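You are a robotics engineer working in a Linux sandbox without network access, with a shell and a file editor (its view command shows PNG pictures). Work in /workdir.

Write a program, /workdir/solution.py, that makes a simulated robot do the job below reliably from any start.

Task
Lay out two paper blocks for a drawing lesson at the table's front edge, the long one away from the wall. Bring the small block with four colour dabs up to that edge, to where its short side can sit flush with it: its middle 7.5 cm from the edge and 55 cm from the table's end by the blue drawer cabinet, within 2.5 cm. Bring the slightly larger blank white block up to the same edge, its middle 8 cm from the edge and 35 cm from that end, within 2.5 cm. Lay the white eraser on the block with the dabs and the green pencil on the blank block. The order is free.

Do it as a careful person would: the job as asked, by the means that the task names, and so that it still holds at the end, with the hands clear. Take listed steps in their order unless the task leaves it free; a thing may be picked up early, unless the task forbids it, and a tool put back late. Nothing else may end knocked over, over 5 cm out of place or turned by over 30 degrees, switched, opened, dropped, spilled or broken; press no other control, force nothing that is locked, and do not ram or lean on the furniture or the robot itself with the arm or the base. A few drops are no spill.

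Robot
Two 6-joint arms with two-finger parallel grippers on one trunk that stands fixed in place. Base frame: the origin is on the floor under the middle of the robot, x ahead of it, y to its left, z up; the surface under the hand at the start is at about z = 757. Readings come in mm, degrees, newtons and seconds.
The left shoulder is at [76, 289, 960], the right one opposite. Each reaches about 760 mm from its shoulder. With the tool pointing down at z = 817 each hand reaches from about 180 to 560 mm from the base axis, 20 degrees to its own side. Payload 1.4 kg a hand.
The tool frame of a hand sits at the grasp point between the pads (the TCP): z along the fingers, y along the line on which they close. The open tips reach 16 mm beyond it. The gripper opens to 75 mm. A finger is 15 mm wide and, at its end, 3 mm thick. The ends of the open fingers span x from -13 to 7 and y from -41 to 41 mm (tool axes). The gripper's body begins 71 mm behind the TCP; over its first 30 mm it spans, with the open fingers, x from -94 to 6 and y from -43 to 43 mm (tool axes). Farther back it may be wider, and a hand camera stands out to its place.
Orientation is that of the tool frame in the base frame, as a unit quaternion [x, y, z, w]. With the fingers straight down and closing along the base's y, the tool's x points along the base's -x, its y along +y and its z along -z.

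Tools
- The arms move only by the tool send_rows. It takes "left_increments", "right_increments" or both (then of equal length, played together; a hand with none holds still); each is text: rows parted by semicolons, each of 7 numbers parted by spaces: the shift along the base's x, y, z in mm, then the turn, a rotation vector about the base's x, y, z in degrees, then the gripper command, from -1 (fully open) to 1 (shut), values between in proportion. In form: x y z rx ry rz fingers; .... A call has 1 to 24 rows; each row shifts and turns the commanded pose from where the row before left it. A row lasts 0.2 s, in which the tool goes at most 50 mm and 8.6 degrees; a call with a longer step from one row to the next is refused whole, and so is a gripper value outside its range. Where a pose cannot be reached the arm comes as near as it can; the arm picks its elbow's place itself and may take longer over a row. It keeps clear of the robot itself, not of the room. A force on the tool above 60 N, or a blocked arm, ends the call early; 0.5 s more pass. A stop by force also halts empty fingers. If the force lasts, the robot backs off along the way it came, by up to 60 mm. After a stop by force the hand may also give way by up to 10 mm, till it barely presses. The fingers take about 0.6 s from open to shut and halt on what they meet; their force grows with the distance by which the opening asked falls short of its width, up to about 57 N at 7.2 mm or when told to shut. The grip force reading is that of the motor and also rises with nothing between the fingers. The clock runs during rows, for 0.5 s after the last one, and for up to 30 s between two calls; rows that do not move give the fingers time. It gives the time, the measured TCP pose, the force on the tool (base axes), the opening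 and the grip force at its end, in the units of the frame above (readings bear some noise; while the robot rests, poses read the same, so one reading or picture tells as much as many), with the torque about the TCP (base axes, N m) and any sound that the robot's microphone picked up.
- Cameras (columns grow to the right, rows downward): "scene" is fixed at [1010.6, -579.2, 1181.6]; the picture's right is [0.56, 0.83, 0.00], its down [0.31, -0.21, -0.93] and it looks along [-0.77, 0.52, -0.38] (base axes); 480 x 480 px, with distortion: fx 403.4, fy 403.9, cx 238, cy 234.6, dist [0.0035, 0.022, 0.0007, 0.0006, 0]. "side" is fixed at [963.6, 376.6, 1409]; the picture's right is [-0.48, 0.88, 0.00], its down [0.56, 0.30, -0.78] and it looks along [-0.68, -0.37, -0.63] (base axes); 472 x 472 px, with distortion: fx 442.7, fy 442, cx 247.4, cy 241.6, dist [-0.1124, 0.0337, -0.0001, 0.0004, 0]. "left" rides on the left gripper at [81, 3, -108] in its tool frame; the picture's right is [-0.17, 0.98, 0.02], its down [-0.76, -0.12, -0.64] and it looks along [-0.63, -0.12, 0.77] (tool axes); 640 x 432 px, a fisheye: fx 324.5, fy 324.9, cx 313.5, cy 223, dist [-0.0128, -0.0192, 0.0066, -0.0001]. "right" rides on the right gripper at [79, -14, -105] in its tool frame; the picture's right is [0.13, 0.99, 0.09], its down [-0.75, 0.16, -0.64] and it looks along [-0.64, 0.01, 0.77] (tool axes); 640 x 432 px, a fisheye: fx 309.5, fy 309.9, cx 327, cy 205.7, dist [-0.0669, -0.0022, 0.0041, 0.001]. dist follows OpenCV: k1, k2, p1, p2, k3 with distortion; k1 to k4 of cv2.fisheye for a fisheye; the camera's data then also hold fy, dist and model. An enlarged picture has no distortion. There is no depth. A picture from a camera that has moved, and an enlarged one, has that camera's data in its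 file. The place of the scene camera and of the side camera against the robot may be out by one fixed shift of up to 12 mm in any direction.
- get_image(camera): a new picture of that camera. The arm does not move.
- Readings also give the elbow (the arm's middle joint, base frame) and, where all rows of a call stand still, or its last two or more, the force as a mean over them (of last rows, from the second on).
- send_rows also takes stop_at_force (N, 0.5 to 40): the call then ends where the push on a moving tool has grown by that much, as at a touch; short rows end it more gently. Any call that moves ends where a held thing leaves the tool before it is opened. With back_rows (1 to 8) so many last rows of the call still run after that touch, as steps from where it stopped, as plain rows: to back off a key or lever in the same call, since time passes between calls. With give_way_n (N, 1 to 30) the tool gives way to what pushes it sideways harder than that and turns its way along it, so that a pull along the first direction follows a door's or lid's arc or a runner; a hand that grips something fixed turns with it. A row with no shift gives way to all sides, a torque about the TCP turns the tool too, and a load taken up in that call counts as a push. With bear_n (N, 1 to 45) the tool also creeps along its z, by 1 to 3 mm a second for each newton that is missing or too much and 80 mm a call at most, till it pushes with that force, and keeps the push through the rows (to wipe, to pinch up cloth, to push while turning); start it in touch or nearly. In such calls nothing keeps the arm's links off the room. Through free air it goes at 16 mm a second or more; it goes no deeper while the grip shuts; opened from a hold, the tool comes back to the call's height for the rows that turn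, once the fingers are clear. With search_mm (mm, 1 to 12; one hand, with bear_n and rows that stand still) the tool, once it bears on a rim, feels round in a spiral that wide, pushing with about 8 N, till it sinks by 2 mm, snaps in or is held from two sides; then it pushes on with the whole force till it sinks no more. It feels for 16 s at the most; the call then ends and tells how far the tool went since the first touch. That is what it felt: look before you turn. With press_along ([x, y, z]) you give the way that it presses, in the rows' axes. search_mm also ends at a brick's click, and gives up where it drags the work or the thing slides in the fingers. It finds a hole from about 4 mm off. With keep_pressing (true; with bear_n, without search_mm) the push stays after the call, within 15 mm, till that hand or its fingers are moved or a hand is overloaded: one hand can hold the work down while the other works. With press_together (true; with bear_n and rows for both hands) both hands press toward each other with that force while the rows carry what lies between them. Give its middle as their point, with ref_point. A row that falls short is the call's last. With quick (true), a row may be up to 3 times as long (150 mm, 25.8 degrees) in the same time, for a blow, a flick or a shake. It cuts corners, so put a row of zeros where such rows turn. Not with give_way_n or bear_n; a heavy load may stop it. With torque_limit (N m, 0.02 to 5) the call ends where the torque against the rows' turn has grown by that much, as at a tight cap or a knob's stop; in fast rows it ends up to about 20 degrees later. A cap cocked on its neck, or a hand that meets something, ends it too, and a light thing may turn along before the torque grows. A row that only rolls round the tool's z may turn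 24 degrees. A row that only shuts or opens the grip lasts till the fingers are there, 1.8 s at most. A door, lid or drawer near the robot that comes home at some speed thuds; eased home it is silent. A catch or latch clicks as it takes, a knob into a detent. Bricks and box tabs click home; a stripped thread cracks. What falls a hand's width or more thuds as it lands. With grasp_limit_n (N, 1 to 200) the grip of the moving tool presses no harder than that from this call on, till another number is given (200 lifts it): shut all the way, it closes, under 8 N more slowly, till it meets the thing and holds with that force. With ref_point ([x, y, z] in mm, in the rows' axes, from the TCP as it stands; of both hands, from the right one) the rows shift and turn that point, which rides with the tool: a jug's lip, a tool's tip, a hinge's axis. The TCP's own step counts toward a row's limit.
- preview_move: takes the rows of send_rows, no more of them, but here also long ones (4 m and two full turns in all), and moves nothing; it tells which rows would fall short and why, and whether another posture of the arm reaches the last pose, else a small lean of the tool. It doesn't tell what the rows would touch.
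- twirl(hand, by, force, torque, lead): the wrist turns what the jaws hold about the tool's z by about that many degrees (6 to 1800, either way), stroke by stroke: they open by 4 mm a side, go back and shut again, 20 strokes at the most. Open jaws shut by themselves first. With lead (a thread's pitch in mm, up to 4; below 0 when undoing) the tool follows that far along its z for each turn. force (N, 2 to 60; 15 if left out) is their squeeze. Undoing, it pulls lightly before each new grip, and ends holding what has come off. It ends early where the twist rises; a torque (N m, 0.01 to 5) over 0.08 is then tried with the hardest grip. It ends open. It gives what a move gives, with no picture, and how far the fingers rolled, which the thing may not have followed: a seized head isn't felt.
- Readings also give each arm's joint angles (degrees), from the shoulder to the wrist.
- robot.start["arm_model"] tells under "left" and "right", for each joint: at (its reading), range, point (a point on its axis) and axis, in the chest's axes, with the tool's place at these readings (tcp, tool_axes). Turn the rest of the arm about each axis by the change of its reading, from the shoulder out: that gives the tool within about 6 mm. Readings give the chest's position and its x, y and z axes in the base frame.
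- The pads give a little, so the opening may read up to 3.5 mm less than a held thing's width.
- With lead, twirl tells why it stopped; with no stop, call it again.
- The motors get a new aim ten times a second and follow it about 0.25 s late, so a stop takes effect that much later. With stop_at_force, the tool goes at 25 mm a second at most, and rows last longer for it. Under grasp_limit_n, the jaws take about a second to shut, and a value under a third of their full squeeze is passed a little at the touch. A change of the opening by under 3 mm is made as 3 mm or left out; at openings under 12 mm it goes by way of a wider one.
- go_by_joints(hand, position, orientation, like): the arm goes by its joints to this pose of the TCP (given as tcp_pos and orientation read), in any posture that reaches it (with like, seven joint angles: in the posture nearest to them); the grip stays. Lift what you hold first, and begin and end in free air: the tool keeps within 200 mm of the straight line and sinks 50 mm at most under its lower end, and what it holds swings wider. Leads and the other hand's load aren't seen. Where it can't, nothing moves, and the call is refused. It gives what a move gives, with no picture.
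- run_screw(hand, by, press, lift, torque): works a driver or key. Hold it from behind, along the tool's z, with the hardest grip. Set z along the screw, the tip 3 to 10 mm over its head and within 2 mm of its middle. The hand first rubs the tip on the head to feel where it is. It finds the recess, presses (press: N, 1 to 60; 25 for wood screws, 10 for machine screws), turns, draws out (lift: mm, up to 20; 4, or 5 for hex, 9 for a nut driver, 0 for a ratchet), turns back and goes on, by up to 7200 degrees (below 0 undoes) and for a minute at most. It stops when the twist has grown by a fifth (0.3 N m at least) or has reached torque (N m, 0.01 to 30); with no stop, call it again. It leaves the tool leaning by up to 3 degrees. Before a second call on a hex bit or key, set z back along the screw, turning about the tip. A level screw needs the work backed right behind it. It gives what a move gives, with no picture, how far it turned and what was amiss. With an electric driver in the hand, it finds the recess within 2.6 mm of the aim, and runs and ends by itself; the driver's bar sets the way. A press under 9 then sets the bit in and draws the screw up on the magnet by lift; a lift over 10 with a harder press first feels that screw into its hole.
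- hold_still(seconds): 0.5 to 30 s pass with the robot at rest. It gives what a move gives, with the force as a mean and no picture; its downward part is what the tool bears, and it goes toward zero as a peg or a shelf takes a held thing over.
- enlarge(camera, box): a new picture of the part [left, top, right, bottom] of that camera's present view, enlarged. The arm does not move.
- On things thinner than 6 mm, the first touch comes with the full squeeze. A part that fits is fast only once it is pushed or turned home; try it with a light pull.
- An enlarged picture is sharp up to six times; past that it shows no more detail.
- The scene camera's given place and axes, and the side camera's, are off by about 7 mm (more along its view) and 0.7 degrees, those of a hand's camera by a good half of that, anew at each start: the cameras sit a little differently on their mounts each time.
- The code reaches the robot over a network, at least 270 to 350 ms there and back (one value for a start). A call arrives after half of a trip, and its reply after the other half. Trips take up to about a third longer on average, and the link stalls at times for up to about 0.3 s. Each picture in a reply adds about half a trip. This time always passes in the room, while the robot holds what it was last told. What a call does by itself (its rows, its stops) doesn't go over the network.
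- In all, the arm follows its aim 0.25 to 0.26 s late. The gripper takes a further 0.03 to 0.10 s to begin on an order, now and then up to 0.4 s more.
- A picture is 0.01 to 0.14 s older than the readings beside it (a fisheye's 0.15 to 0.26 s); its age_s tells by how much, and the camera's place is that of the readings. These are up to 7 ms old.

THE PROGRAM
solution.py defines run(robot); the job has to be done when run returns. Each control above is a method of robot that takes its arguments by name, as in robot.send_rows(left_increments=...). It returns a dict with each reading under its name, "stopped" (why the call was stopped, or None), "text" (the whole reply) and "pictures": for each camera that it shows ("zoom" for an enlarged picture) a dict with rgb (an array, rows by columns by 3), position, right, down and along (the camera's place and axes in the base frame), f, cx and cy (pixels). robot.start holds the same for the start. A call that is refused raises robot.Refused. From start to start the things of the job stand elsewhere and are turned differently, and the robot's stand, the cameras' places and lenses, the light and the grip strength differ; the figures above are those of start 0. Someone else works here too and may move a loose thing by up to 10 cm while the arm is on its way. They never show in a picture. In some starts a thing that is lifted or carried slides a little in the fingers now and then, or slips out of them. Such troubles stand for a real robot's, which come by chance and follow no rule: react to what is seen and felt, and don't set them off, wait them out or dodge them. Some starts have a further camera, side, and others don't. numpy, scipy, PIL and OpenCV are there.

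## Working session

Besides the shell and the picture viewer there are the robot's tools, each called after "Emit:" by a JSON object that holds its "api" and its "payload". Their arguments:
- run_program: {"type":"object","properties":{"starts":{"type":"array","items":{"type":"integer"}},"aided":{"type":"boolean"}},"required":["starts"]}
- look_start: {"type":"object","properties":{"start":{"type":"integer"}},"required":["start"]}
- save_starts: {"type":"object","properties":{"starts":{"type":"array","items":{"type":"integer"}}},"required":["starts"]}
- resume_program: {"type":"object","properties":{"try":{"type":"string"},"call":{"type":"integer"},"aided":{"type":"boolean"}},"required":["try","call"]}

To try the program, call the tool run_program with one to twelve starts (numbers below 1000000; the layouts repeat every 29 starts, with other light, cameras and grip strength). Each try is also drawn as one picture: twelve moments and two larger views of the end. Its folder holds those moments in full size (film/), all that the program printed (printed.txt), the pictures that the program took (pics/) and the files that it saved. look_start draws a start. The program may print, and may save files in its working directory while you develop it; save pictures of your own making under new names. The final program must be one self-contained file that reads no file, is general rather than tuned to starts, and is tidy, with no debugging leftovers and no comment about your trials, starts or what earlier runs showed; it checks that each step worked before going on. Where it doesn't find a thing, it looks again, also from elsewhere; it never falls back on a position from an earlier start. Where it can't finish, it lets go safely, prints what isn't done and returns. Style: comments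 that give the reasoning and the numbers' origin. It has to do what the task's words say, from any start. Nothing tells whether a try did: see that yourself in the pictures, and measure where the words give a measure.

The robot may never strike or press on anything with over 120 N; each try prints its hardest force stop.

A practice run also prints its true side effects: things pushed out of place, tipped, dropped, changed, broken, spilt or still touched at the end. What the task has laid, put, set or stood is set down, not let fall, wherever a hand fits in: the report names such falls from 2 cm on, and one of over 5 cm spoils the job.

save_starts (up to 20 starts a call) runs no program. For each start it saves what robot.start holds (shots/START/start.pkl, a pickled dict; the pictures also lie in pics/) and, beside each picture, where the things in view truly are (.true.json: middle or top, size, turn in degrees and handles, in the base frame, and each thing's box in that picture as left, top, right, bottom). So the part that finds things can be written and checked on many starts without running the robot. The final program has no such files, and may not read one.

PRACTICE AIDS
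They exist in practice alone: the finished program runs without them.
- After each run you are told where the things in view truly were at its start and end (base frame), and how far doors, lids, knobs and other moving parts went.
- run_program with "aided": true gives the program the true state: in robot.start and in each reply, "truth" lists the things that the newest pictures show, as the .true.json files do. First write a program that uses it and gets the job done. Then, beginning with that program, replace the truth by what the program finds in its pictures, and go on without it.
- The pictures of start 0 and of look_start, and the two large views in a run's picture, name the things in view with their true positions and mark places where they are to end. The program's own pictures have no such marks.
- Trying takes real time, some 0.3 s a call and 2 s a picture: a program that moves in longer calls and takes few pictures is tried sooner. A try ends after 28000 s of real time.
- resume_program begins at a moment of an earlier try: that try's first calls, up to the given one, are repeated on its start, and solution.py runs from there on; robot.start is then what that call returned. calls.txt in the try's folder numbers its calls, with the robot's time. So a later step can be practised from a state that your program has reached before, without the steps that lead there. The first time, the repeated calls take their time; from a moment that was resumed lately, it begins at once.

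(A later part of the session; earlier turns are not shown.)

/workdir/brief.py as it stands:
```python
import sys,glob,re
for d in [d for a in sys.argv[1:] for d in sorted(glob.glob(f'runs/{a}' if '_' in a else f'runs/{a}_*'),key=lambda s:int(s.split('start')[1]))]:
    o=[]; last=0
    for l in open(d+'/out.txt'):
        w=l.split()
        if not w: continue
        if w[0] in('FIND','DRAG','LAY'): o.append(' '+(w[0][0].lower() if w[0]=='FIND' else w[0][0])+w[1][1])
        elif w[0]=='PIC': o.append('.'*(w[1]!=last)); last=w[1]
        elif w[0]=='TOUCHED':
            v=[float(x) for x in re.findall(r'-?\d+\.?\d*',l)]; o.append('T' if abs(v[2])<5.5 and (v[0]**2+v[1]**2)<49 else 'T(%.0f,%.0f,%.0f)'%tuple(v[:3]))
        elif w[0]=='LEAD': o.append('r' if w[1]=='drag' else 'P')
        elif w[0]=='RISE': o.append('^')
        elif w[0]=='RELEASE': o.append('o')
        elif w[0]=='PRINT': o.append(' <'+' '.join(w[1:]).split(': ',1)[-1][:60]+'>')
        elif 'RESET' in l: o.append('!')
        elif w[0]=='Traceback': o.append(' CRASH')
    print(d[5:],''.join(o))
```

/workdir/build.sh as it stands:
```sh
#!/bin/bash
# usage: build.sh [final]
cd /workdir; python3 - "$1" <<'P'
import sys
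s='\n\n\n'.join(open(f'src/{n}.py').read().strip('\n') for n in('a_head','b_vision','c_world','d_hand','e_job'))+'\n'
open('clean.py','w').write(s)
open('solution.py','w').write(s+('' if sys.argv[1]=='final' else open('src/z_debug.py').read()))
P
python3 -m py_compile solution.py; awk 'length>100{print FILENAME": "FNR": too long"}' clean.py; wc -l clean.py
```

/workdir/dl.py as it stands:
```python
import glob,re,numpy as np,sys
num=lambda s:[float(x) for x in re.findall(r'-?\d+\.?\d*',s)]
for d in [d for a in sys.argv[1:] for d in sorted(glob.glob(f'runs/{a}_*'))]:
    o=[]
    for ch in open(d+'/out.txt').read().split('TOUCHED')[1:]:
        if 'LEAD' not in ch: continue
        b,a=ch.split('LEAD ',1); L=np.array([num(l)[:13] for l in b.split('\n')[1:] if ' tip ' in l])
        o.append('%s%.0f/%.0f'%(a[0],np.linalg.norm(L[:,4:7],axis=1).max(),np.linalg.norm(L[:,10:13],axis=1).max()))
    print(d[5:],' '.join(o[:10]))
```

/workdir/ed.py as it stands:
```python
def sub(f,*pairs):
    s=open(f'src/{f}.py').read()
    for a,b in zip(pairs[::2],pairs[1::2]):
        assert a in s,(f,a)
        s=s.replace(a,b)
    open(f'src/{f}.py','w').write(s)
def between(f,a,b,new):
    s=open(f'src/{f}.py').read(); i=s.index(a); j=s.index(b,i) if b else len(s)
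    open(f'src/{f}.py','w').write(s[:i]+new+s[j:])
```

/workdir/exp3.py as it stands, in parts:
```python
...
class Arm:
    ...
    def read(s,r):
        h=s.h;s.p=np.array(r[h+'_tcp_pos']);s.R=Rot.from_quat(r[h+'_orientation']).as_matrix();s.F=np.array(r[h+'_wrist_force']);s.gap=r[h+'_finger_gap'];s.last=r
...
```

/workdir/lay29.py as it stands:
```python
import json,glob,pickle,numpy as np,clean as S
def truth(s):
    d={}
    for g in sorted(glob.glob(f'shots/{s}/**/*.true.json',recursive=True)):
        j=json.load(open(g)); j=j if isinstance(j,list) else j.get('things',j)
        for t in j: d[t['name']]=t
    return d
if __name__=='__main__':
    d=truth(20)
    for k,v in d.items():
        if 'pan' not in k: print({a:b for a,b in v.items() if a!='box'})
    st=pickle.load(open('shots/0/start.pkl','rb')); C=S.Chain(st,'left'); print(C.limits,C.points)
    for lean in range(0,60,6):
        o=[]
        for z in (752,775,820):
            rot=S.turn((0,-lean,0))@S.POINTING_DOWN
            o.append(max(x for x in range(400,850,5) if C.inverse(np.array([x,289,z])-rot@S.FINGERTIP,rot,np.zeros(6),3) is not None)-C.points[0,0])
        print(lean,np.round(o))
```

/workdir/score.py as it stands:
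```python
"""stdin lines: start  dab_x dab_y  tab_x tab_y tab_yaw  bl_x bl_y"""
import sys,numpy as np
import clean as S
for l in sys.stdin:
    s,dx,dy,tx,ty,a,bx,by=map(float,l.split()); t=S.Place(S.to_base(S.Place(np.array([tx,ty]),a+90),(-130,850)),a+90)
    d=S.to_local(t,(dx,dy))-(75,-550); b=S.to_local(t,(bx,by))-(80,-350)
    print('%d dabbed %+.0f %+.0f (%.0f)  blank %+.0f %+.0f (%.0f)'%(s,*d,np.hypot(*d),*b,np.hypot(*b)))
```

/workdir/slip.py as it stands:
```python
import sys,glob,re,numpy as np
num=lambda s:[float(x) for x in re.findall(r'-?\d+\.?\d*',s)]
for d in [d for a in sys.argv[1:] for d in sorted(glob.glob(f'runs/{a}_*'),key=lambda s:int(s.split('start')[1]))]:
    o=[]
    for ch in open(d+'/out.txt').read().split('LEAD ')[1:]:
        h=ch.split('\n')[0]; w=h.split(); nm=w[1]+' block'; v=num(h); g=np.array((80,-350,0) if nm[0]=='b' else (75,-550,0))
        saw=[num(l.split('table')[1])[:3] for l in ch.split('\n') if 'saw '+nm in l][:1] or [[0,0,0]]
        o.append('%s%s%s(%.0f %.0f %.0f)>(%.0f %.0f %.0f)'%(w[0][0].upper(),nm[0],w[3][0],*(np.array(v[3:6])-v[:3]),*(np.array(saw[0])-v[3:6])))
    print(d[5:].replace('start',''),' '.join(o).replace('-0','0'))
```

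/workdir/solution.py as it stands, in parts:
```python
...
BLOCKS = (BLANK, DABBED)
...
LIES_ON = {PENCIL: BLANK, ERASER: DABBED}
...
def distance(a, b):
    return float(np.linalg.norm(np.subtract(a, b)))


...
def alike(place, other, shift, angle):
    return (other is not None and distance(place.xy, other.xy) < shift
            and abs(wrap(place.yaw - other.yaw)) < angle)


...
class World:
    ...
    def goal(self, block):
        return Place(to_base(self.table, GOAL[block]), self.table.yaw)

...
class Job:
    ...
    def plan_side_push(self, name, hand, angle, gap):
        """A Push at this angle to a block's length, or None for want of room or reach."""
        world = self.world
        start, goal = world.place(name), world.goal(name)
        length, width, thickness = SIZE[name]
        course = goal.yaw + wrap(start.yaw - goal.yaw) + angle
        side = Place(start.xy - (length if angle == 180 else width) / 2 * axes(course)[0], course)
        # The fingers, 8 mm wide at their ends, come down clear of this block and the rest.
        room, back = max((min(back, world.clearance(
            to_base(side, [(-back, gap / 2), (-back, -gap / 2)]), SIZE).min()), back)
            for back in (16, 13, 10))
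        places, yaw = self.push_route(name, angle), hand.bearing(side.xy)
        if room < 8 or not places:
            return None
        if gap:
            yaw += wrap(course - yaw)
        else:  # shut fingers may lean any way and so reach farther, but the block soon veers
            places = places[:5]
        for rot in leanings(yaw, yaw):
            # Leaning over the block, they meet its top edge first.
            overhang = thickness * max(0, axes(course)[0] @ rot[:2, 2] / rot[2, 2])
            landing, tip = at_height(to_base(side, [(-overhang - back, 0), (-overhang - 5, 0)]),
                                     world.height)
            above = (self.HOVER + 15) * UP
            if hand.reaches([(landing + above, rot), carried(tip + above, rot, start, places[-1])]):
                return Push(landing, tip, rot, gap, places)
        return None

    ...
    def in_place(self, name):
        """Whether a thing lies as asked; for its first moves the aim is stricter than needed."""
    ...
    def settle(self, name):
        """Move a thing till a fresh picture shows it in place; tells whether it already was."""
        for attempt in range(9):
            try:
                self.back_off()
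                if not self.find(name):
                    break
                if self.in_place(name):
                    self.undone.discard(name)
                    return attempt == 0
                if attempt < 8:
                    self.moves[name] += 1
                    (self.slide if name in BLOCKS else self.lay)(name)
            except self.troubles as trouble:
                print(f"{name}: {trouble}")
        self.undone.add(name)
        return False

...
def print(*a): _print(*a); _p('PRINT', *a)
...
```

Emit:
{"api": "run_program", "payload": {"starts": [62,63,64,65,66,67,68,69,70,71,72,73]}}

```text
start 62: the program ran to its end; ended at 368 s after 269 calls; force stops 0; side effects: none; picture: runs/018_start62/film.png
truly, at the start (base frame, mm): postcard block middle [473.0, 58.0, 762.0], turned -84.0 degrees; painting table front top [414.0, -270.0, 758.0], turned -84.0 degrees; sketch block middle [426.0, 246.0, 762.0], turned -84.0 degrees; eraser middle [375.0, -209.0, 764.0], turned 106.0 degrees; sketching pencil middle [344.0, 343.0, 762.0], turned -157.0 degrees; crimson paint pan middle [656.0, -435.0, 767.0], turned -80.0 degrees; ochre yellow paint pan middle [664.0, -479.0, 767.0], turned -79.0 degrees; rose madder paint pan middle [683.0, -429.0, 767.0], turned -79.0 degrees; forest green paint pan middle [673.0, -523.0, 767.0], turned -80.0 degrees; lemon yellow paint pan middle [691.0, -474.0, 767.0], turned -79.0 degrees; white paint pan middle [681.0, -567.0, 767.0], turned -79.0 degrees; carmine paint pan middle [710.0, -426.0, 767.0], turned -79.0 degrees; pine green paint pan middle [700.0, -519.0, 767.0], turned -79.0 degrees; round brush middle [626.0, -187.0, 773.0], turned 89.0 degrees; olive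 green paint pan middle [718.0, -471.0, 767.0], turned -79.0 degrees; blue grey paint pan middle [708.0, -564.0, 767.0], turned -79.0 degrees
truly, at the end (base frame, mm): postcard block middle [325.0, 26.0, 762.0], turned -84.0 degrees; painting table front top [414.0, -270.0, 758.0], turned -84.0 degrees; sketch block middle [309.0, 219.0, 762.0], turned -84.0 degrees; eraser middle [324.0, 21.0, 772.0], turned 7.0 degrees; sketching pencil middle [297.0, 224.0, 770.0], turned 153.0 degrees; round brush middle [626.0, -187.0, 773.0], turned 89.0 degrees
truly, parts that move: sketchbook cover turns from 0 (shut) to 180 (open) degrees: 180 at the start, 180 to 180 on the way, 180 at the end; painted page turns from 0 (shut) to 180 (open) degrees: -0 at the start, -0 to -0 on the way, -0 at the end
blank block: the left hand is stuck

start 63: the program ran to its end; ended at 332 s after 238 calls; force stops 0; side effects: none; picture: runs/018_start63/film.png
truly, at the start (base frame, mm): postcard block middle [483.0, -69.0, 769.0], turned -95.0 degrees; painting table front top [407.0, -342.0, 765.0], turned -95.0 degrees; sketch block middle [584.0, 194.0, 769.0], turned -109.0 degrees; eraser middle [404.0, -337.0, 771.0], turned -157.0 degrees; sketching pencil middle [588.0, 366.0, 768.0], turned -95.0 degrees; round brush middle [598.0, -323.0, 780.0], turned 87.0 degrees; crimson paint pan middle [623.0, -552.0, 773.0], turned -91.0 degrees; ochre yellow paint pan middle [622.0, -597.0, 773.0], turned -91.0 degrees; rose madder paint pan middle [650.0, -552.0, 773.0], turned -91.0 degrees; forest green paint pan middle [621.0, -642.0, 773.0], turned -91.0 degrees
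truly, at the end (base frame, mm): postcard block middle [382.0, -36.0, 769.0], turned -93.0 degrees; painting table front top [407.0, -342.0, 765.0], turned -95.0 degrees; sketch block middle [409.0, 161.0, 769.0], turned -98.0 degrees; eraser middle [382.0, -42.0, 779.0], turned 176.0 degrees; sketching pencil middle [401.0, 167.0, 776.0], turned 138.0 degrees; round brush middle [598.0, -323.0, 780.0], turned 87.0 degrees
truly, parts that move: sketchbook cover turns from 0 (shut) to 180 (open) degrees: 180 at the start, 180 to 180 on the way, 180 at the end; painted page turns from 0 (shut) to 180 (open) degrees: -0 at the start, -0 to -0 on the way, -0 at the end

start 64: the program ran to its end; ended at 328 s after 236 calls; force stops 0; side effects: none; picture: runs/018_start64/film.png
truly, at the start (base frame, mm): postcard block middle [495.0, -191.0, 759.0], turned -76.0 degrees; painting table front top [400.0, -393.0, 755.0], turned -91.0 degrees; sketch block middle [511.0, 92.0, 759.0], turned -104.0 degrees; eraser middle [423.0, -336.0, 761.0], turned 64.0 degrees; sketching pencil middle [433.0, 254.0, 758.0], turned -135.0 degrees; round brush middle [605.0, -371.0, 770.0], turned 89.0 degrees
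truly, at the end (base frame, mm): postcard block middle [351.0, -92.0, 759.0], turned -90.0 degrees; painting table front top [400.0, -393.0, 755.0], turned -91.0 degrees; sketch block middle [365.0, 104.0, 759.0], turned -93.0 degrees; eraser middle [351.0, -93.0, 769.0], turned 0.0 degrees; sketching pencil middle [356.0, 112.0, 766.0], turned 144.0 degrees; round brush middle [605.0, -371.0, 770.0], turned 89.0 degrees
truly, parts that move: sketchbook cover turns from 0 (shut) to 180 (open) degrees: 180 at the start, 180 to 180 on the way, 180 at the end; painted page turns from 0 (shut) to 180 (open) degrees: -0 at the start, -0 to -0 on the way, -0 at the end

start 65: the program ran to its end; ended at 323 s after 237 calls; force stops 0; side effects: none; picture: runs/018_start65/film.png
truly, at the start (base frame, mm): postcard block middle [465.0, -175.0, 755.0], turned -90.0 degrees; painting table front top [374.0, -345.0, 751.0], turned -94.0 degrees; sketch block middle [443.0, 104.0, 755.0], turned -94.0 degrees; eraser middle [371.0, -271.0, 757.0], turned 19.0 degrees; sketching pencil middle [438.0, 361.0, 754.0], turned 139.0 degrees; round brush middle [580.0, -337.0, 765.0], turned 84.0 degrees; sketchbook cover middle [740.0, -119.0, 753.0], turned to 180.0 degrees (shut 0.0, open 180.0); sketchbook middle [719.0, -343.0, 760.0], turned -96.0 degrees; painted page middle [718.0, -347.0, 759.0], turned to -0.0 degrees (shut 0.0, open 180.0); crimson paint pan middle [559.0, -519.0, 759.0], turned -91.0 degrees
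truly, at the end (base frame, mm): postcard block middle [343.0, -43.0, 755.0], turned -94.0 degrees; painting table front top [374.0, -345.0, 751.0], turned -94.0 degrees; sketch block middle [360.0, 153.0, 755.0], turned -94.0 degrees; eraser middle [342.0, -44.0, 765.0], turned 85.0 degrees; sketching pencil middle [350.0, 162.0, 762.0], turned 143.0 degrees; round brush middle [580.0, -337.0, 765.0], turned 84.0 degrees; crimson paint pan middle [559.0, -519.0, 759.0], turned -91.0 degrees; rose madder paint pan middle [586.0, -519.0, 759.0], turned -91.0 degrees; ochre yellow paint pan middle [558.0, -564.0, 759.0], turned -91.0 degrees
truly, parts that move: sketchbook cover turns from 0 (shut) to 180 (open) degrees: 180 at the start, 180 to 180 on the way, 180 at the end; painted page turns from 0 (shut) to 180 (open) degrees: -0 at the start, -0 to -0 on the way, -0 at the end

start 66: the program ran to its end; ended at 318 s after 228 calls; force stops 0; side effects: none; picture: runs/018_start66/film.png
truly, at the start (base frame, mm): postcard block middle [453.0, -6.0, 761.0], turned -86.0 degrees; painting table front top [444.0, -324.0, 757.0], turned -86.0 degrees; sketch block middle [472.0, 129.0, 761.0], turned -86.0 degrees; eraser middle [391.0, -189.0, 763.0], turned -66.0 degrees; sketching pencil middle [396.0, 417.0, 760.0], turned 126.0 degrees; crimson paint pan middle [647.0, -507.0, 766.0], turned -72.0 degrees; ochre yellow paint pan middle [661.0, -549.0, 766.0], turned -71.0 degrees; rose madder paint pan middle [673.0, -498.0, 766.0], turned -72.0 degrees; lemon yellow paint pan middle [687.0, -540.0, 766.0], turned -71.0 degrees; round brush middle [627.0, -250.0, 772.0], turned 87.0 degrees; carmine paint pan middle [699.0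, -491.0, 766.0], turned -72.0 degrees; forest green paint pan middle [675.0, -592.0, 766.0], turned -72.0 degrees; olive green paint pan middle [713.0, -534.0, 766.0], turned -71.0 degrees; pine green paint pan middle [702.0, -585.0, 766.0], turned -71.0 degrees; vermilion paint pan middle [724.0, -480.0, 766.0], turned -72.0 degrees; white paint pan middle [689.0, -634.0, 766.0], turned -72.0 degrees
truly, at the end (base frame, mm): postcard block middle [373.0, -29.0, 761.0], turned -87.0 degrees; painting table front top [444.0, -324.0, 757.0], turned -86.0 degrees; sketch block middle [363.0, 169.0, 761.0], turned -87.0 degrees; eraser middle [374.0, -32.0, 771.0], turned 4.0 degrees; sketching pencil middle [353.0, 175.0, 768.0], turned 150.0 degrees; round brush middle [627.0, -250.0, 772.0], turned 87.0 degrees
truly, parts that move: sketchbook cover turns from 0 (shut) to 180 (open) degrees: 180 at the start, 180 to 180 on the way, 180 at the end; painted page turns from 0 (shut) to 180 (open) degrees: -0 at the start, -0 to -0 on the way, -0 at the end

start 67: the program ran to its end; ended at 486 s after 327 calls; force stops 0; side effects: none; picture: runs/018_start67/film.png
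truly, at the start (base frame, mm): postcard block middle [558.0, -110.0, 761.0], turned -99.0 degrees; painting table front top [438.0, -312.0, 757.0], turned -91.0 degrees; sketch block middle [512.0, 164.0, 761.0], turned -91.0 degrees; eraser middle [385.0, -187.0, 763.0], turned -136.0 degrees; sketching pencil middle [542.0, 337.0, 760.0], turned -74.0 degrees; crimson paint pan middle [655.0, -466.0, 765.0], turned -99.0 degrees; ochre yellow paint pan middle [647.0, -510.0, 765.0], turned -99.0 degrees; forest green paint pan middle [640.0, -555.0, 765.0], turned -99.0 degrees; white paint pan middle [633.0, -598.0, 765.0], turned -99.0 degrees
truly, at the end (base frame, mm): postcard block middle [395.0, -8.0, 761.0], turned -91.0 degrees; painting table front top [438.0, -312.0, 757.0], turned -91.0 degrees; sketch block middle [397.0, 191.0, 761.0], turned -92.0 degrees; eraser middle [393.0, -7.0, 771.0], turned 179.0 degrees; sketching pencil middle [402.0, 187.0, 768.0], turned -35.0 degrees; round brush middle [662.0, -290.0, 771.0], turned 90.0 degrees
truly, parts that move: sketchbook cover turns from 0 (shut) to 180 (open) degrees: 180 at the start, 180 to 180 on the way, 180 at the end; painted page turns from 0 (shut) to 180 (open) degrees: -0 at the start, -0 to -0 on the way, -0 at the end
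blank block: the blank block is not where it was seen
blank block: the left hand is stuck

start 68: the program ran to its end; ended at 328 s after 243 calls; force stops 0; side effects: none; picture: runs/018_start68/film.png
truly, at the start (base frame, mm): postcard block middle [414.0, -94.0, 768.0], turned -86.0 degrees; painting table front top [386.0, -311.0, 764.0], turned -86.0 degrees; sketch block middle [435.0, 148.0, 768.0], turned -86.0 degrees; eraser middle [489.0, -216.0, 770.0], turned -65.0 degrees; sketching pencil middle [281.0, 334.0, 767.0], turned -7.0 degrees; ochre yellow paint pan middle [635.0, -485.0, 772.0], turned -92.0 degrees; forest green paint pan middle [633.0, -530.0, 772.0], turned -92.0 degrees; crimson paint pan middle [636.0, -440.0, 772.0], turned -92.0 degrees; white paint pan middle [632.0, -574.0, 772.0], turned -92.0 degrees; lemon yellow paint pan middle [662.0, -485.0, 772.0], turned -92.0 degrees; pine green paint pan middle [661.0, -532.0, 772.0], turned -92.0 degrees; round brush middle [588.0, -273.0, 778.0], turned 94.0 degrees; rose madder paint pan middle [663.0, -440.0, 772.0], turned -92.0 degrees; blue grey paint pan middle [659.0, -577.0, 772.0], turned -92.0 degrees; olive green paint pan middle [689.0, -488.0, 772.0], turned -92.0 degrees; black paint pan middle [688.0, -533.0, 772.0], turned -92.0 degrees
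truly, at the end (base frame, mm): postcard block middle [311.0, -16.0, 768.0], turned -87.0 degrees; painting table front top [386.0, -311.0, 764.0], turned -86.0 degrees; sketch block middle [306.0, 185.0, 768.0], turned -86.0 degrees; eraser middle [308.0, -14.0, 778.0], turned 93.0 degrees; sketching pencil middle [310.0, 185.0, 775.0], turned -29.0 degrees; round brush middle [588.0, -273.0, 778.0], turned 94.0 degrees
truly, parts that move: sketchbook cover turns from 0 (shut) to 180 (open) degrees: 180 at the start, 180 to 180 on the way, 180 at the end; painted page turns from 0 (shut) to 180 (open) degrees: -0 at the start, -0 to -0 on the way, -0 at the end

start 69: the program ran to its end; ended at 365 s after 246 calls; force stops 0; side effects: none; picture: runs/018_start69/film.png
truly, at the start (base frame, mm): postcard block middle [423.0, -129.0, 762.0], turned -89.0 degrees; painting table front top [385.0, -369.0, 758.0], turned -89.0 degrees; sketch block middle [490.0, 100.0, 762.0], turned -79.0 degrees; eraser middle [457.0, -346.0, 764.0], turned -87.0 degrees; sketching pencil middle [453.0, 337.0, 761.0], turned 100.0 degrees; crimson paint pan middle [609.0, -531.0, 766.0], turned -87.0 degrees; ochre yellow paint pan middle [612.0, -576.0, 766.0], turned -86.0 degrees; rose madder paint pan middle [636.0, -529.0, 766.0], turned -87.0 degrees
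truly, at the end (base frame, mm): postcard block middle [326.0, -70.0, 762.0], turned -89.0 degrees; painting table front top [385.0, -369.0, 758.0], turned -89.0 degrees; sketch block middle [328.0, 127.0, 762.0], turned -89.0 degrees; eraser middle [328.0, -71.0, 772.0], turned 0.0 degrees; sketching pencil middle [320.0, 136.0, 769.0], turned 149.0 degrees; round brush middle [631.0, -322.0, 772.0], turned 91.0 degrees
truly, parts that move: sketchbook cover turns from 0 (shut) to 180 (open) degrees: 180 at the start, 180 to 180 on the way, 180 at the end; painted page turns from 0 (shut) to 180 (open) degrees: -0 at the start, -0 to -0 on the way, -0 at the end

start 70: the program ran to its end; ended at 364 s after 252 calls; force stops 0; side effects: none; picture: runs/018_start70/film.png
truly, at the start (base frame, mm): postcard block middle [461.0, 50.0, 774.0], turned -80.0 degrees; painting table front top [395.0, -272.0, 770.0], turned -86.0 degrees; sketch block middle [455.0, 257.0, 774.0], turned -92.0 degrees; eraser middle [394.0, -244.0, 776.0], turned -177.0 degrees; sketching pencil middle [276.0, 429.0, 773.0], turned 8.0 degrees; round brush middle [544.0, -216.0, 784.0], turned 88.0 degrees; crimson paint pan middle [648.0, -398.0, 778.0], turned -91.0 degrees; ochre yellow paint pan middle [647.0, -442.0, 778.0], turned -91.0 degrees; forest green paint pan middle [646.0, -487.0, 778.0], turned -91.0 degrees; rose madder paint pan middle [675.0, -397.0, 778.0], turned -91.0 degrees; white paint pan middle [646.0, -532.0, 778.0], turned -91.0 degrees; lemon yellow paint pan middle [674.0, -442.0, 778.0], turned -91.0 degrees; pine green paint pan middle [674.0, -489.0, 778.0], turned -91.0 degrees; blue grey paint pan middle [673.0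, -534.0, 778.0], turned -91.0 degrees; carmine paint pan middle [702.0, -400.0, 778.0], turned -91.0 degrees; olive green paint pan middle [702.0, -445.0, 778.0], turned -91.0 degrees
truly, at the end (base frame, mm): postcard block middle [320.0, 24.0, 774.0], turned -86.0 degrees; painting table front top [395.0, -272.0, 770.0], turned -86.0 degrees; sketch block middle [300.0, 218.0, 774.0], turned -85.0 degrees; eraser middle [312.0, 15.0, 784.0], turned -86.0 degrees; sketching pencil middle [304.0, 216.0, 781.0], turned -28.0 degrees; round brush middle [544.0, -216.0, 784.0], turned 88.0 degrees
truly, parts that move: sketchbook cover turns from 0 (shut) to 180 (open) degrees: 180 at the start, 180 to 180 on the way, 180 at the end; painted page turns from 0 (shut) to 180 (open) degrees: -0 at the start, -0 to -0 on the way, -0 at the end
blank block: the left hand is stuck

start 71: the program ran to its end; ended at 323 s after 224 calls; force stops 0; side effects: none; picture: runs/018_start71/film.png
truly, at the start (base frame, mm): postcard block middle [388.0, -191.0, 764.0], turned -96.0 degrees; painting table front top [379.0, -419.0, 760.0], turned -96.0 degrees; sketch block middle [481.0, 22.0, 764.0], turned -96.0 degrees; eraser middle [479.0, -390.0, 766.0], turned -94.0 degrees; sketching pencil middle [398.0, 272.0, 764.0], turned -5.0 degrees; round brush middle [585.0, -415.0, 775.0], turned 84.0 degrees
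truly, at the end (base frame, mm): postcard block middle [357.0, -115.0, 764.0], turned -96.0 degrees; painting table front top [379.0, -419.0, 760.0], turned -96.0 degrees; sketch block middle [386.0, 82.0, 764.0], turned -96.0 degrees; eraser middle [356.0, -119.0, 774.0], turned -6.0 degrees; sketching pencil middle [391.0, 79.0, 772.0], turned -39.0 degrees; round brush middle [585.0, -415.0, 775.0], turned 84.0 degrees
truly, parts that move: sketchbook cover turns from 0 (shut) to 180 (open) degrees: 180 at the start, 180 to 180 on the way, 180 at the end; painted page turns from 0 (shut) to 180 (open) degrees: -0 at the start, -0 to -0 on the way, -0 at the end

start 72: the program ran to its end; ended at 344 s after 240 calls; force stops 0; side effects: none; picture: runs/018_start72/film.png
truly, at the start (base frame, mm): postcard block middle [499.0, -108.0, 769.0], turned -88.0 degrees; painting table front top [436.0, -314.0, 765.0], turned -89.0 degrees; sketch block middle [545.0, 46.0, 769.0], turned -88.0 degrees; eraser middle [483.0, -299.0, 771.0], turned 149.0 degrees; sketching pencil middle [528.0, 309.0, 768.0], turned 95.0 degrees; round brush middle [640.0, -287.0, 780.0], turned 91.0 degrees
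truly, at the end (base frame, mm): postcard block middle [381.0, -15.0, 769.0], turned -89.0 degrees; painting table front top [436.0, -314.0, 765.0], turned -89.0 degrees; sketch block middle [380.0, 182.0, 769.0], turned -90.0 degrees; eraser middle [384.0, -17.0, 779.0], turned -180.0 degrees; sketching pencil middle [371.0, 190.0, 776.0], turned 147.0 degrees; round brush middle [640.0, -287.0, 780.0], turned 91.0 degrees
truly, parts that move: sketchbook cover turns from 0 (shut) to 180 (open) degrees: 180 at the start, 180 to 180 on the way, 180 at the end; painted page turns from 0 (shut) to 180 (open) degrees: -0 at the start, -0 to -0 on the way, -0 at the end

start 73: the program ran to its end; ended at 338 s after 230 calls; force stops 0; side effects: none; picture: runs/018_start73/film.png
truly, at the start (base frame, mm): postcard block middle [511.0, -60.0, 771.0], turned -89.0 degrees; painting table front top [402.0, -341.0, 768.0], turned -95.0 degrees; sketch block middle [517.0, 154.0, 771.0], turned -95.0 degrees; eraser middle [485.0, -242.0, 773.0], turned -91.0 degrees; sketching pencil middle [556.0, 316.0, 771.0], turned -106.0 degrees; ochre yellow paint pan middle [622.0, -552.0, 776.0], turned -100.0 degrees; crimson paint pan middle [630.0, -508.0, 776.0], turned -101.0 degrees; forest green paint pan middle [613.0, -596.0, 776.0], turned -101.0 degrees; round brush middle [608.0, -335.0, 782.0], turned 85.0 degrees; white paint pan middle [605.0, -639.0, 776.0], turned -100.0 degrees; lemon yellow paint pan middle [648.0, -556.0, 776.0], turned -100.0 degrees; rose madder paint pan middle [657.0, -512.0, 776.0], turned -101.0 degrees; pine green paint pan middle [640.0, -602.0, 776.0], turned -100.0 degrees; blue grey paint pan middle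 [632.0, -647.0, 776.0], turned -101.0 degrees; olive green paint pan middle [675.0, -563.0, 776.0], turned -100.0 degrees; carmine paint pan middle [683.0, -519.0, 776.0], turned -101.0 degrees
truly, at the end (base frame, mm): postcard block middle [381.0, -39.0, 771.0], turned -95.0 degrees; painting table front top [402.0, -341.0, 768.0], turned -95.0 degrees; sketch block middle [398.0, 165.0, 771.0], turned -96.0 degrees; eraser middle [383.0, -38.0, 781.0], turned -95.0 degrees; sketching pencil middle [390.0, 170.0, 779.0], turned 141.0 degrees; round brush middle [608.0, -335.0, 782.0], turned 85.0 degrees
truly, parts that move: sketchbook cover turns from 0 (shut) to 180 (open) degrees: 180 at the start, 180 to 180 on the way, 180 at the end; painted page turns from 0 (shut) to 180 (open) degrees: -0 at the start, -0 to -0 on the way, -0 at the end
```

```bash
cd /workdir && python3 score.py <<'E'
62 325 26 414 -270 -84 309 219
63 382 -36 407 -342 -95 409 161
64 351 -92 400 -393 -91 365 104
65 343 -43 374 -345 -94 360 153
66 373 -29 444 -324 -86 363 169
67 395 -8 438 -312 -91 397 191
68 311 -16 386 -311 -86 306 185
69 326 -70 385 -369 -89 328 127
70 320 24 395 -272 -86 300 218
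71 357 -115 379 -419 -96 386 82
72 381 -15 436 -314 -89 380 182
73 381 -39 402 -341 -95 398 165
E
python3 brief.py 018 | grep -v "..... fb. Db.T.r^ fb. fb. Db.T.r^ fb. fb. fd. Dd.T.r^ fd. fd. Dd.T.r^ fd. fd. fe. Le.TTo fe. fp. Lp.T.To fp. fb. fd. fe. fp.$"; python3 slip.py 018 | grep "62\|67\|70"; python3 dl.py 018
```

```text
62 dabbed -3 +4 (4)  blank -3 -3 (4)
63 dabbed +3 +3 (4)  blank +8 +1 (8)
64 dabbed +1 +0 (1)  blank +6 -4 (7)
65 dabbed +3 -1 (3)  blank +1 -4 (4)
66 dabbed +5 -1 (5)  blank +4 -3 (4)
67 dabbed +7 +3 (7)  blank +0 +2 (2)
68 dabbed +1 -0 (1)  blank +5 +0 (5)
69 dabbed +1 -0 (1)  blank +2 -3 (4)
70 dabbed +1 +1 (1)  blank -11 -5 (12)
71 dabbed +1 +0 (1)  blank +5 -1 (5)
72 dabbed +5 -0 (5)  blank +3 -3 (4)
73 dabbed +8 -1 (8)  blank +2 +4 (4)
018_start62 ..... fb. Db.T.r^ fb. fb. Db.T. <the left hand is stuck>r^ fb.TP^ fb. fd. Dd.T.r^ fd. fd.TP^ fd.TP^ fd. fe. Le.T(-2,-0,6)T(1,3,10)o fe. fp. Lp.T.To fp. fb. fd. fe. fp.
018_start67 ..... fb. Db. <the blank block is not where it was seen> fb. Db.T.r^ fb. fb. Db.T. <the left hand is stuck>r^ fb.TP^ fb.TP^ fb. fd. Dd.T.r^ fd. fd.TP^ fd.TP^ fd.TP^ fd. fe. Le.TTo fe. fp. Lp.T.To fp. fb. fd. fe. fp.
018_start68 ..... fb. Db.T.^..T.r^ fb. fb. Db.T.r^ fb. fb. fd. Dd.T.r^ fd. fd. Dd.T.r^ fd. fd. fe. Le.TTo fe. fp. Lp.T.To fp. fb. fd. fe. fp.
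018_start70 ..... fb. Db.T.r^ fb. fb. Db.T. <the left hand is stuck>r^ fb.TP^ fb. fd. Dd.T.r^ fd. fd. Dd.T.r^ fd. fd. fe. Le.TTo fe. fp. Lp.T.To fp. fb. fd. fe. fp.
018_start71 ..... fb. Db.T(1,-0,7).r^ fb. fb. Db.T.r^ fb. fb. fd. Dd.T.r^ fd. fd. Dd.T.r^ fd. fd. fe. Le.TTo fe. fp. Lp.T.To fp. fb. fd. fe. fp.
018_start73 ..... fb. Db.T.r^ fb. fb.TP^ fb. fd. Dd.T.r^ fd. fd.TP^ fd. fe. Le.TTo fe. fp. Lp.T.To fp. fb. fd. fe. fp.
018_62 Dbl(-39 -3 0)>(4 -4 -1) Dbl(-47 -2 0)>(8 -5 -1) Pbl(-43 0 1)>(-3 1 0) Ddl(-40 -5 0)>(8 -5 -1) Pdl(-116 0 1)>(-3 0 0) Pdl(0 -10 0)>(0 0 0)
018_67 Dbl(-38 7 0)>(-1 0 -1) Dbl(-88 16 1)>(5 -2 -2) Pbl(-43 0 2)>(-3 -1 0) Pbl(0 10 0)>(0 4 -1) Ddr(-35 20 2)>(11 3 -1) Pdr(-81 1 7)>(22 -3 1) Pdr(-91 0 -1)>(-1 -4 0) Pdr(0 79 0)>(2 1 0)
018_70 Dbl(-38 -6 2)>(3 1 -1) Dbl(-116 -19 6)>(13 -3 -2) Pbl(-13 0 2)>(-7 1 0) Ddl(-40 -5 -2)>(1 0 0) Ddl(-107 -11 -5)>(0 -3 0)
018_start62 d52/15 d73/22 p21/8 d39/12 p13/13 p24/7
018_start63 d39/11 d50/15 d36/12 d35/12
018_start64 d26/11 d33/12 d28/10 d27/12
018_start65 d28/11 d30/13 d21/11 d21/11
018_start66 d33/11 d34/13 d23/10 d25/10
018_start67 d48/13 d71/13 p16/12 p15/6 d37/11 p20/11 p20/12 p19/9
018_start68 d26/16 d30/18 d20/11 d21/11
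018_start69 d29/11 d35/14 d30/12 d27/12
018_start70 d43/12 d71/24 p24/9 d28/11 d31/12
018_start71 d35/12 d40/12 d20/11 d19/11
018_start72 d30/12 d32/14 d21/12 d21/10
018_start73 d34/11 p17/12 d32/13 p11/15
```

```bash
cd /workdir && python3 - <<'P'
from ed import *
sub('e_job','''            # Leaning over the block, they meet its top edge first.''','''            # They touch 7 mm ahead of their middle; leaning over the block, at its top edge.''','(-overhang - 5, 0)','(-overhang - 7, 0)',
'''        # The fingers, 8 mm wide at their ends, come down clear of this block and the rest.''','''        # The fingers, 15 mm wide, come down clear of this block and of the rest.''',
'print(f"{name}: {trouble}")','print(f"A setback with the {name}: {trouble}.")')
P
./build.sh final; sed -n '/    def drag/,/    # Laying/p;/    # The whole/,$p' solution.py; python3 -m pyflakes solution.py 2>&1 | head; grep -n -i "debug\|trial\|start [0-9]\|truth\|open(\|pickle" solution.py
```

```text
1273 clean.py
    def drag(self, name):
        """Draw a block toward its goal under the fingertips, and see whether it went along."""
        world = self.world
        self.use(self.nearest_hand(world.place(name).xy, world.goal(name).xy))
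        self.reach(name, lambda: self.plan_press(name))
        hand = self.hand
        hand.feel(SIZE[name][2])
        hand.nudge(-4 * UP, still=1)
        start, (tip, rot), places = world.place(name), hand.pose, self.route(name)
        if not self.follows.get(name):  # only so far that slipping fingers stay on it
            places[1:] = takewhile(lambda place: world.clearance(
                carried(tip, rot, start, place)[0][:2], [name]) < -8, places[1:])
        self.follows[name] = False  # also if the hand gets stuck on the way
        for place in places + places[-1:] * 2:  # the arm trails, so let it catch up
            # 18 mm of lag press with some 9 N, against which the block's weight hardly counts.
            hand.steer(*carried(tip, rot, start, place), np.clip(hand.lag - 18, -3, 3), gain=1)
            self.note_slide(name, place)
        self.rise()
        self.follows[name] = self.find(name) and alike(world.place(name), places[-1], 8, 5)

    def push_route(self, name, angle):
        """A block's places as it is pushed level with its goal, or as far as the way is free.

        It goes square to the fingertips, at this angle to its length, and turns by 1 degree in
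        3 mm at the most, or it would slip along them.
        """
        world = self.world
        start, goal = world.place(name), world.goal(name)
        ahead = to_local(Place(start.xy, goal.yaw + angle), goal.xy)[0]
        count, least_room = int(ahead / 12) + 1, min(8, self.room(name, start) - 1)
        places, xy, twist = [], start.xy, wrap(goal.yaw - start.yaw)
        for step in range(1, count + 1):
            turned = np.clip(twist, -4 * step, 4 * step) if step < count else twist
            xy = xy + ahead / count * axes(goal.yaw - twist + turned + angle)[0]
            if ahead < 2 or self.room(name, Place(xy, start.yaw + turned)) < least_room:
                break
            places.append(Place(xy, start.yaw + turned))
        return places

    def plan_side_push(self, name, hand, angle, gap):
        """A Push at this angle to a block's length, or None for want of room or reach."""
        world = self.world
        start, goal = world.place(name), world.goal(name)
        length, width, thickness = SIZE[name]
        course = goal.yaw + wrap(start.yaw - goal.yaw) + angle
        side = Place(start.xy - (length if angle == 180 else width) / 2 * axes(course)[0], course)
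        # The fingers, 15 mm wide, come down clear of this block and of the rest.
        room, back = max((min(back, world.clearance(
            to_base(side, [(-back, gap / 2), (-back, -gap / 2)]), SIZE).min()), back)
            for back in (16, 13, 10))
        places, yaw = self.push_route(name, angle), hand.bearing(side.xy)
        if room < 8 or not places:
            return None
        if gap:
            yaw += wrap(course - yaw)
        else:  # shut fingers may lean any way and so reach farther, but the block soon veers
            places = places[:5]
        for rot in leanings(yaw, yaw):
            # They touch 7 mm ahead of their middle; leaning over the block, at its top edge.
            overhang = thickness * max(0, axes(course)[0] @ rot[:2, 2] / rot[2, 2])
            landing, tip = at_height(to_base(side, [(-overhang - back, 0), (-overhang - 7, 0)]),
                                     world.height)
            above = (self.HOVER + 15) * UP
            if hand.reaches([(landing + above, rot), carried(tip + above, rot, start, places[-1])]):
                return Push(landing, tip, rot, gap, places)
        return None

    def plan_push(self, name, hand):
        """The Push on its far side or on a long side that takes a block nearest to its goal."""
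        goal = self.world.goal(name)
        for gap, angles in ((self.PUSH_GAP, (180, 90, -90)), (0, (90, -90))):
            plans = [self.plan_side_push(name, hand, angle, gap) for angle in angles]
            if any(plans):
                return min(filter(None, plans),
                           key=lambda plan: distance(plan.places[-1].xy, goal.xy))
        return None

    def push(self, name, hand):
        """Push a block toward its goal by one of its sides, if this hand can."""
        if not self.plan_push(name, hand):
            return False
        if hand is not self.hand:  # a hand's own picture cancels most of its errors
            self.use(hand)
            if not (self.look_at(self.world.place(name).xy, 140) and name in self.look()
                    and self.plan_push(name, hand)):
                return False
        landing, tip, rot, gap, places = self.plan_push(name, hand)
        hand.go(landing + self.HOVER * UP, rot, gap)
        hand.touch(landing, rot)
        hand.feel(0)
        hand.relax(3)
        start, level = self.world.place(name), hand.pose[0][2] + 1.5
        end = carried(tip, rot, start, places[-1])[0]
        for place in [start] + places + places[-1:] * 8:
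            # The fingertips only skim the table: pressed on it they would stick and jump, and
            # drawn upward they would climb onto the block.
            rise = np.clip(0.6 * (level - hand.pose[0][2]), hand.lag - 9, hand.lag + 2)
            hand.steer(*carried(tip, rot, start, place), rise, gain=0.6)
            self.note_slide(name, place)
            # Better 3 mm short than beyond, where no finger can stand to push it back.
            if (end - hand.pose[0]) @ unit(end - tip) < 3 or hand.pose[0][2] > level + 6:
                break
        self.rise()
        return True

    def slide(self, name):
        """Drag a block, unless it has shown that it holds to the table better than to fingers."""
        hands = (self.hand, self.left if self.hand is self.right else self.right)
        if self.follows.get(name, True) or not any(self.push(name, hand) for hand in hands):
            self.drag(name)

    # Laying the eraser or the pencil
    # The whole

    def back_off(self):
        """Set down what a failed step has left in the jaws, and get clear of the table."""
        hand = self.hand
        tip, rot = hand.pose
        if hand.holds:
            hand.touch(np.r_[tip[:2], self.world.surface(tip[:2])], rot)
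            self.release()
        hand.load = None
        if hand.pose[0][2] < self.world.height + 0.8 * self.HOVER:
            self.rise()

    def in_place(self, name):
        """Whether a thing lies as asked; for its first moves the aim is stricter than needed."""
        world, place, strict = self.world, self.world.place(name), self.moves[name] < 5
        if name in BLOCKS:  # of the task's 25 mm, 10 are kept for the fit's error
            return alike(place, world.goal(name), *((10, 5) if strict else (15, 12)))
        if strict and distance(place.xy, world.place(LIES_ON[name]).xy) > 30:
            return False
        # Well on the block: all of the eraser, and the middle three quarters of the pencil.
        part = area_points(place, np.multiply(SIZE[name], 0.75 if name == PENCIL else 1.2), 10)
        return world.clearance(part, [LIES_ON[name]]).max() < 0

    def settle(self, name):
        """Move a thing till a fresh picture shows it in place; tells whether it already was."""
        for attempt in range(9):
            try:
                self.back_off()
                if not self.find(name):
                    break
                if self.in_place(name):
                    self.undone.discard(name)
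                    return attempt == 0
                if attempt < 8:
                    self.moves[name] += 1
                    (self.slide if name in BLOCKS else self.lay)(name)
            except self.troubles as trouble:
                print(f"A setback with the {name}: {trouble}.")
        self.undone.add(name)
        return False

    def do(self):
        self.survey()
        for name in SIZE:  # any of them may be in a block's way
            if self.world.place(name) is None:
                self.find(name)
        for _ in range(4):  # till one whole round finds nothing to do
            if all([self.settle(name) for name in SIZE if LIES_ON.get(name) not in self.undone]):
                return


def run(robot):
    job = Job(robot)
    for step in (job.do, job.back_off, job.park):
        try:
            step()
        except job.troubles as trouble:
            print(trouble)
    if job.undone:
        print("Not done: " + ", ".join(f"the {name} is not in place" for name in job.undone))
python3.13: No module named pyflakes
```

```bash
cd /workdir && export OMP_NUM_THREADS=1 OPENBLAS_NUM_THREADS=1 && python3 - <<'P'
from ed import *
between('e_job','    def in_place(self','        # Well on the block','''    def in_place(self, name):
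        """Whether a thing lies as asked; for its first moves the aim is stricter than needed."""
        world, place, moves = self.world, self.world.place(name), self.moves[name]
        if name in BLOCKS:
            leeway = np.interp(moves, (4, 8), (10, 20))  # the task's 25 mm, less the fit's error
            return alike(place, world.goal(name), leeway, leeway / 2)
        if moves < 4 and distance(place.xy, world.place(LIES_ON[name]).xy) > 30:
            return False
''')
sub('e_job','if ahead < 2 or','if ahead < 5 or')
P
./build.sh final; python3 plansim.py | grep -c STUCK; python3 - <<'P'
import ast,re
s=open('/workdir/solution.py').read(); t=ast.parse(s)
names=[n.name for n in ast.walk(t) if isinstance(n,(ast.FunctionDef,ast.ClassDef))]+[a.asname or a.name for n in ast.walk(t) if isinstance(n,(ast.Import,ast.ImportFrom)) for a in n.names]
print('unused:',[n for n in names if len(re.findall(r'\b'+n+r'\b',s))<2])
for f in ast.walk(t):
    if isinstance(f,ast.FunctionDef):
        st={n.id for n in ast.walk(f) if isinstance(n,ast.Name) and isinstance(n.ctx,ast.Store)}|{a.arg for a in f.args.args}
        ld={n.id for n in ast.walk(f) if isinstance(n,ast.Name) and isinstance(n.ctx,ast.Load)}
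        if st-ld-{'_','self'}: print(f.name,st-ld-{'_','self'})
P
```

```text
1274 clean.py
0
unused: []
```

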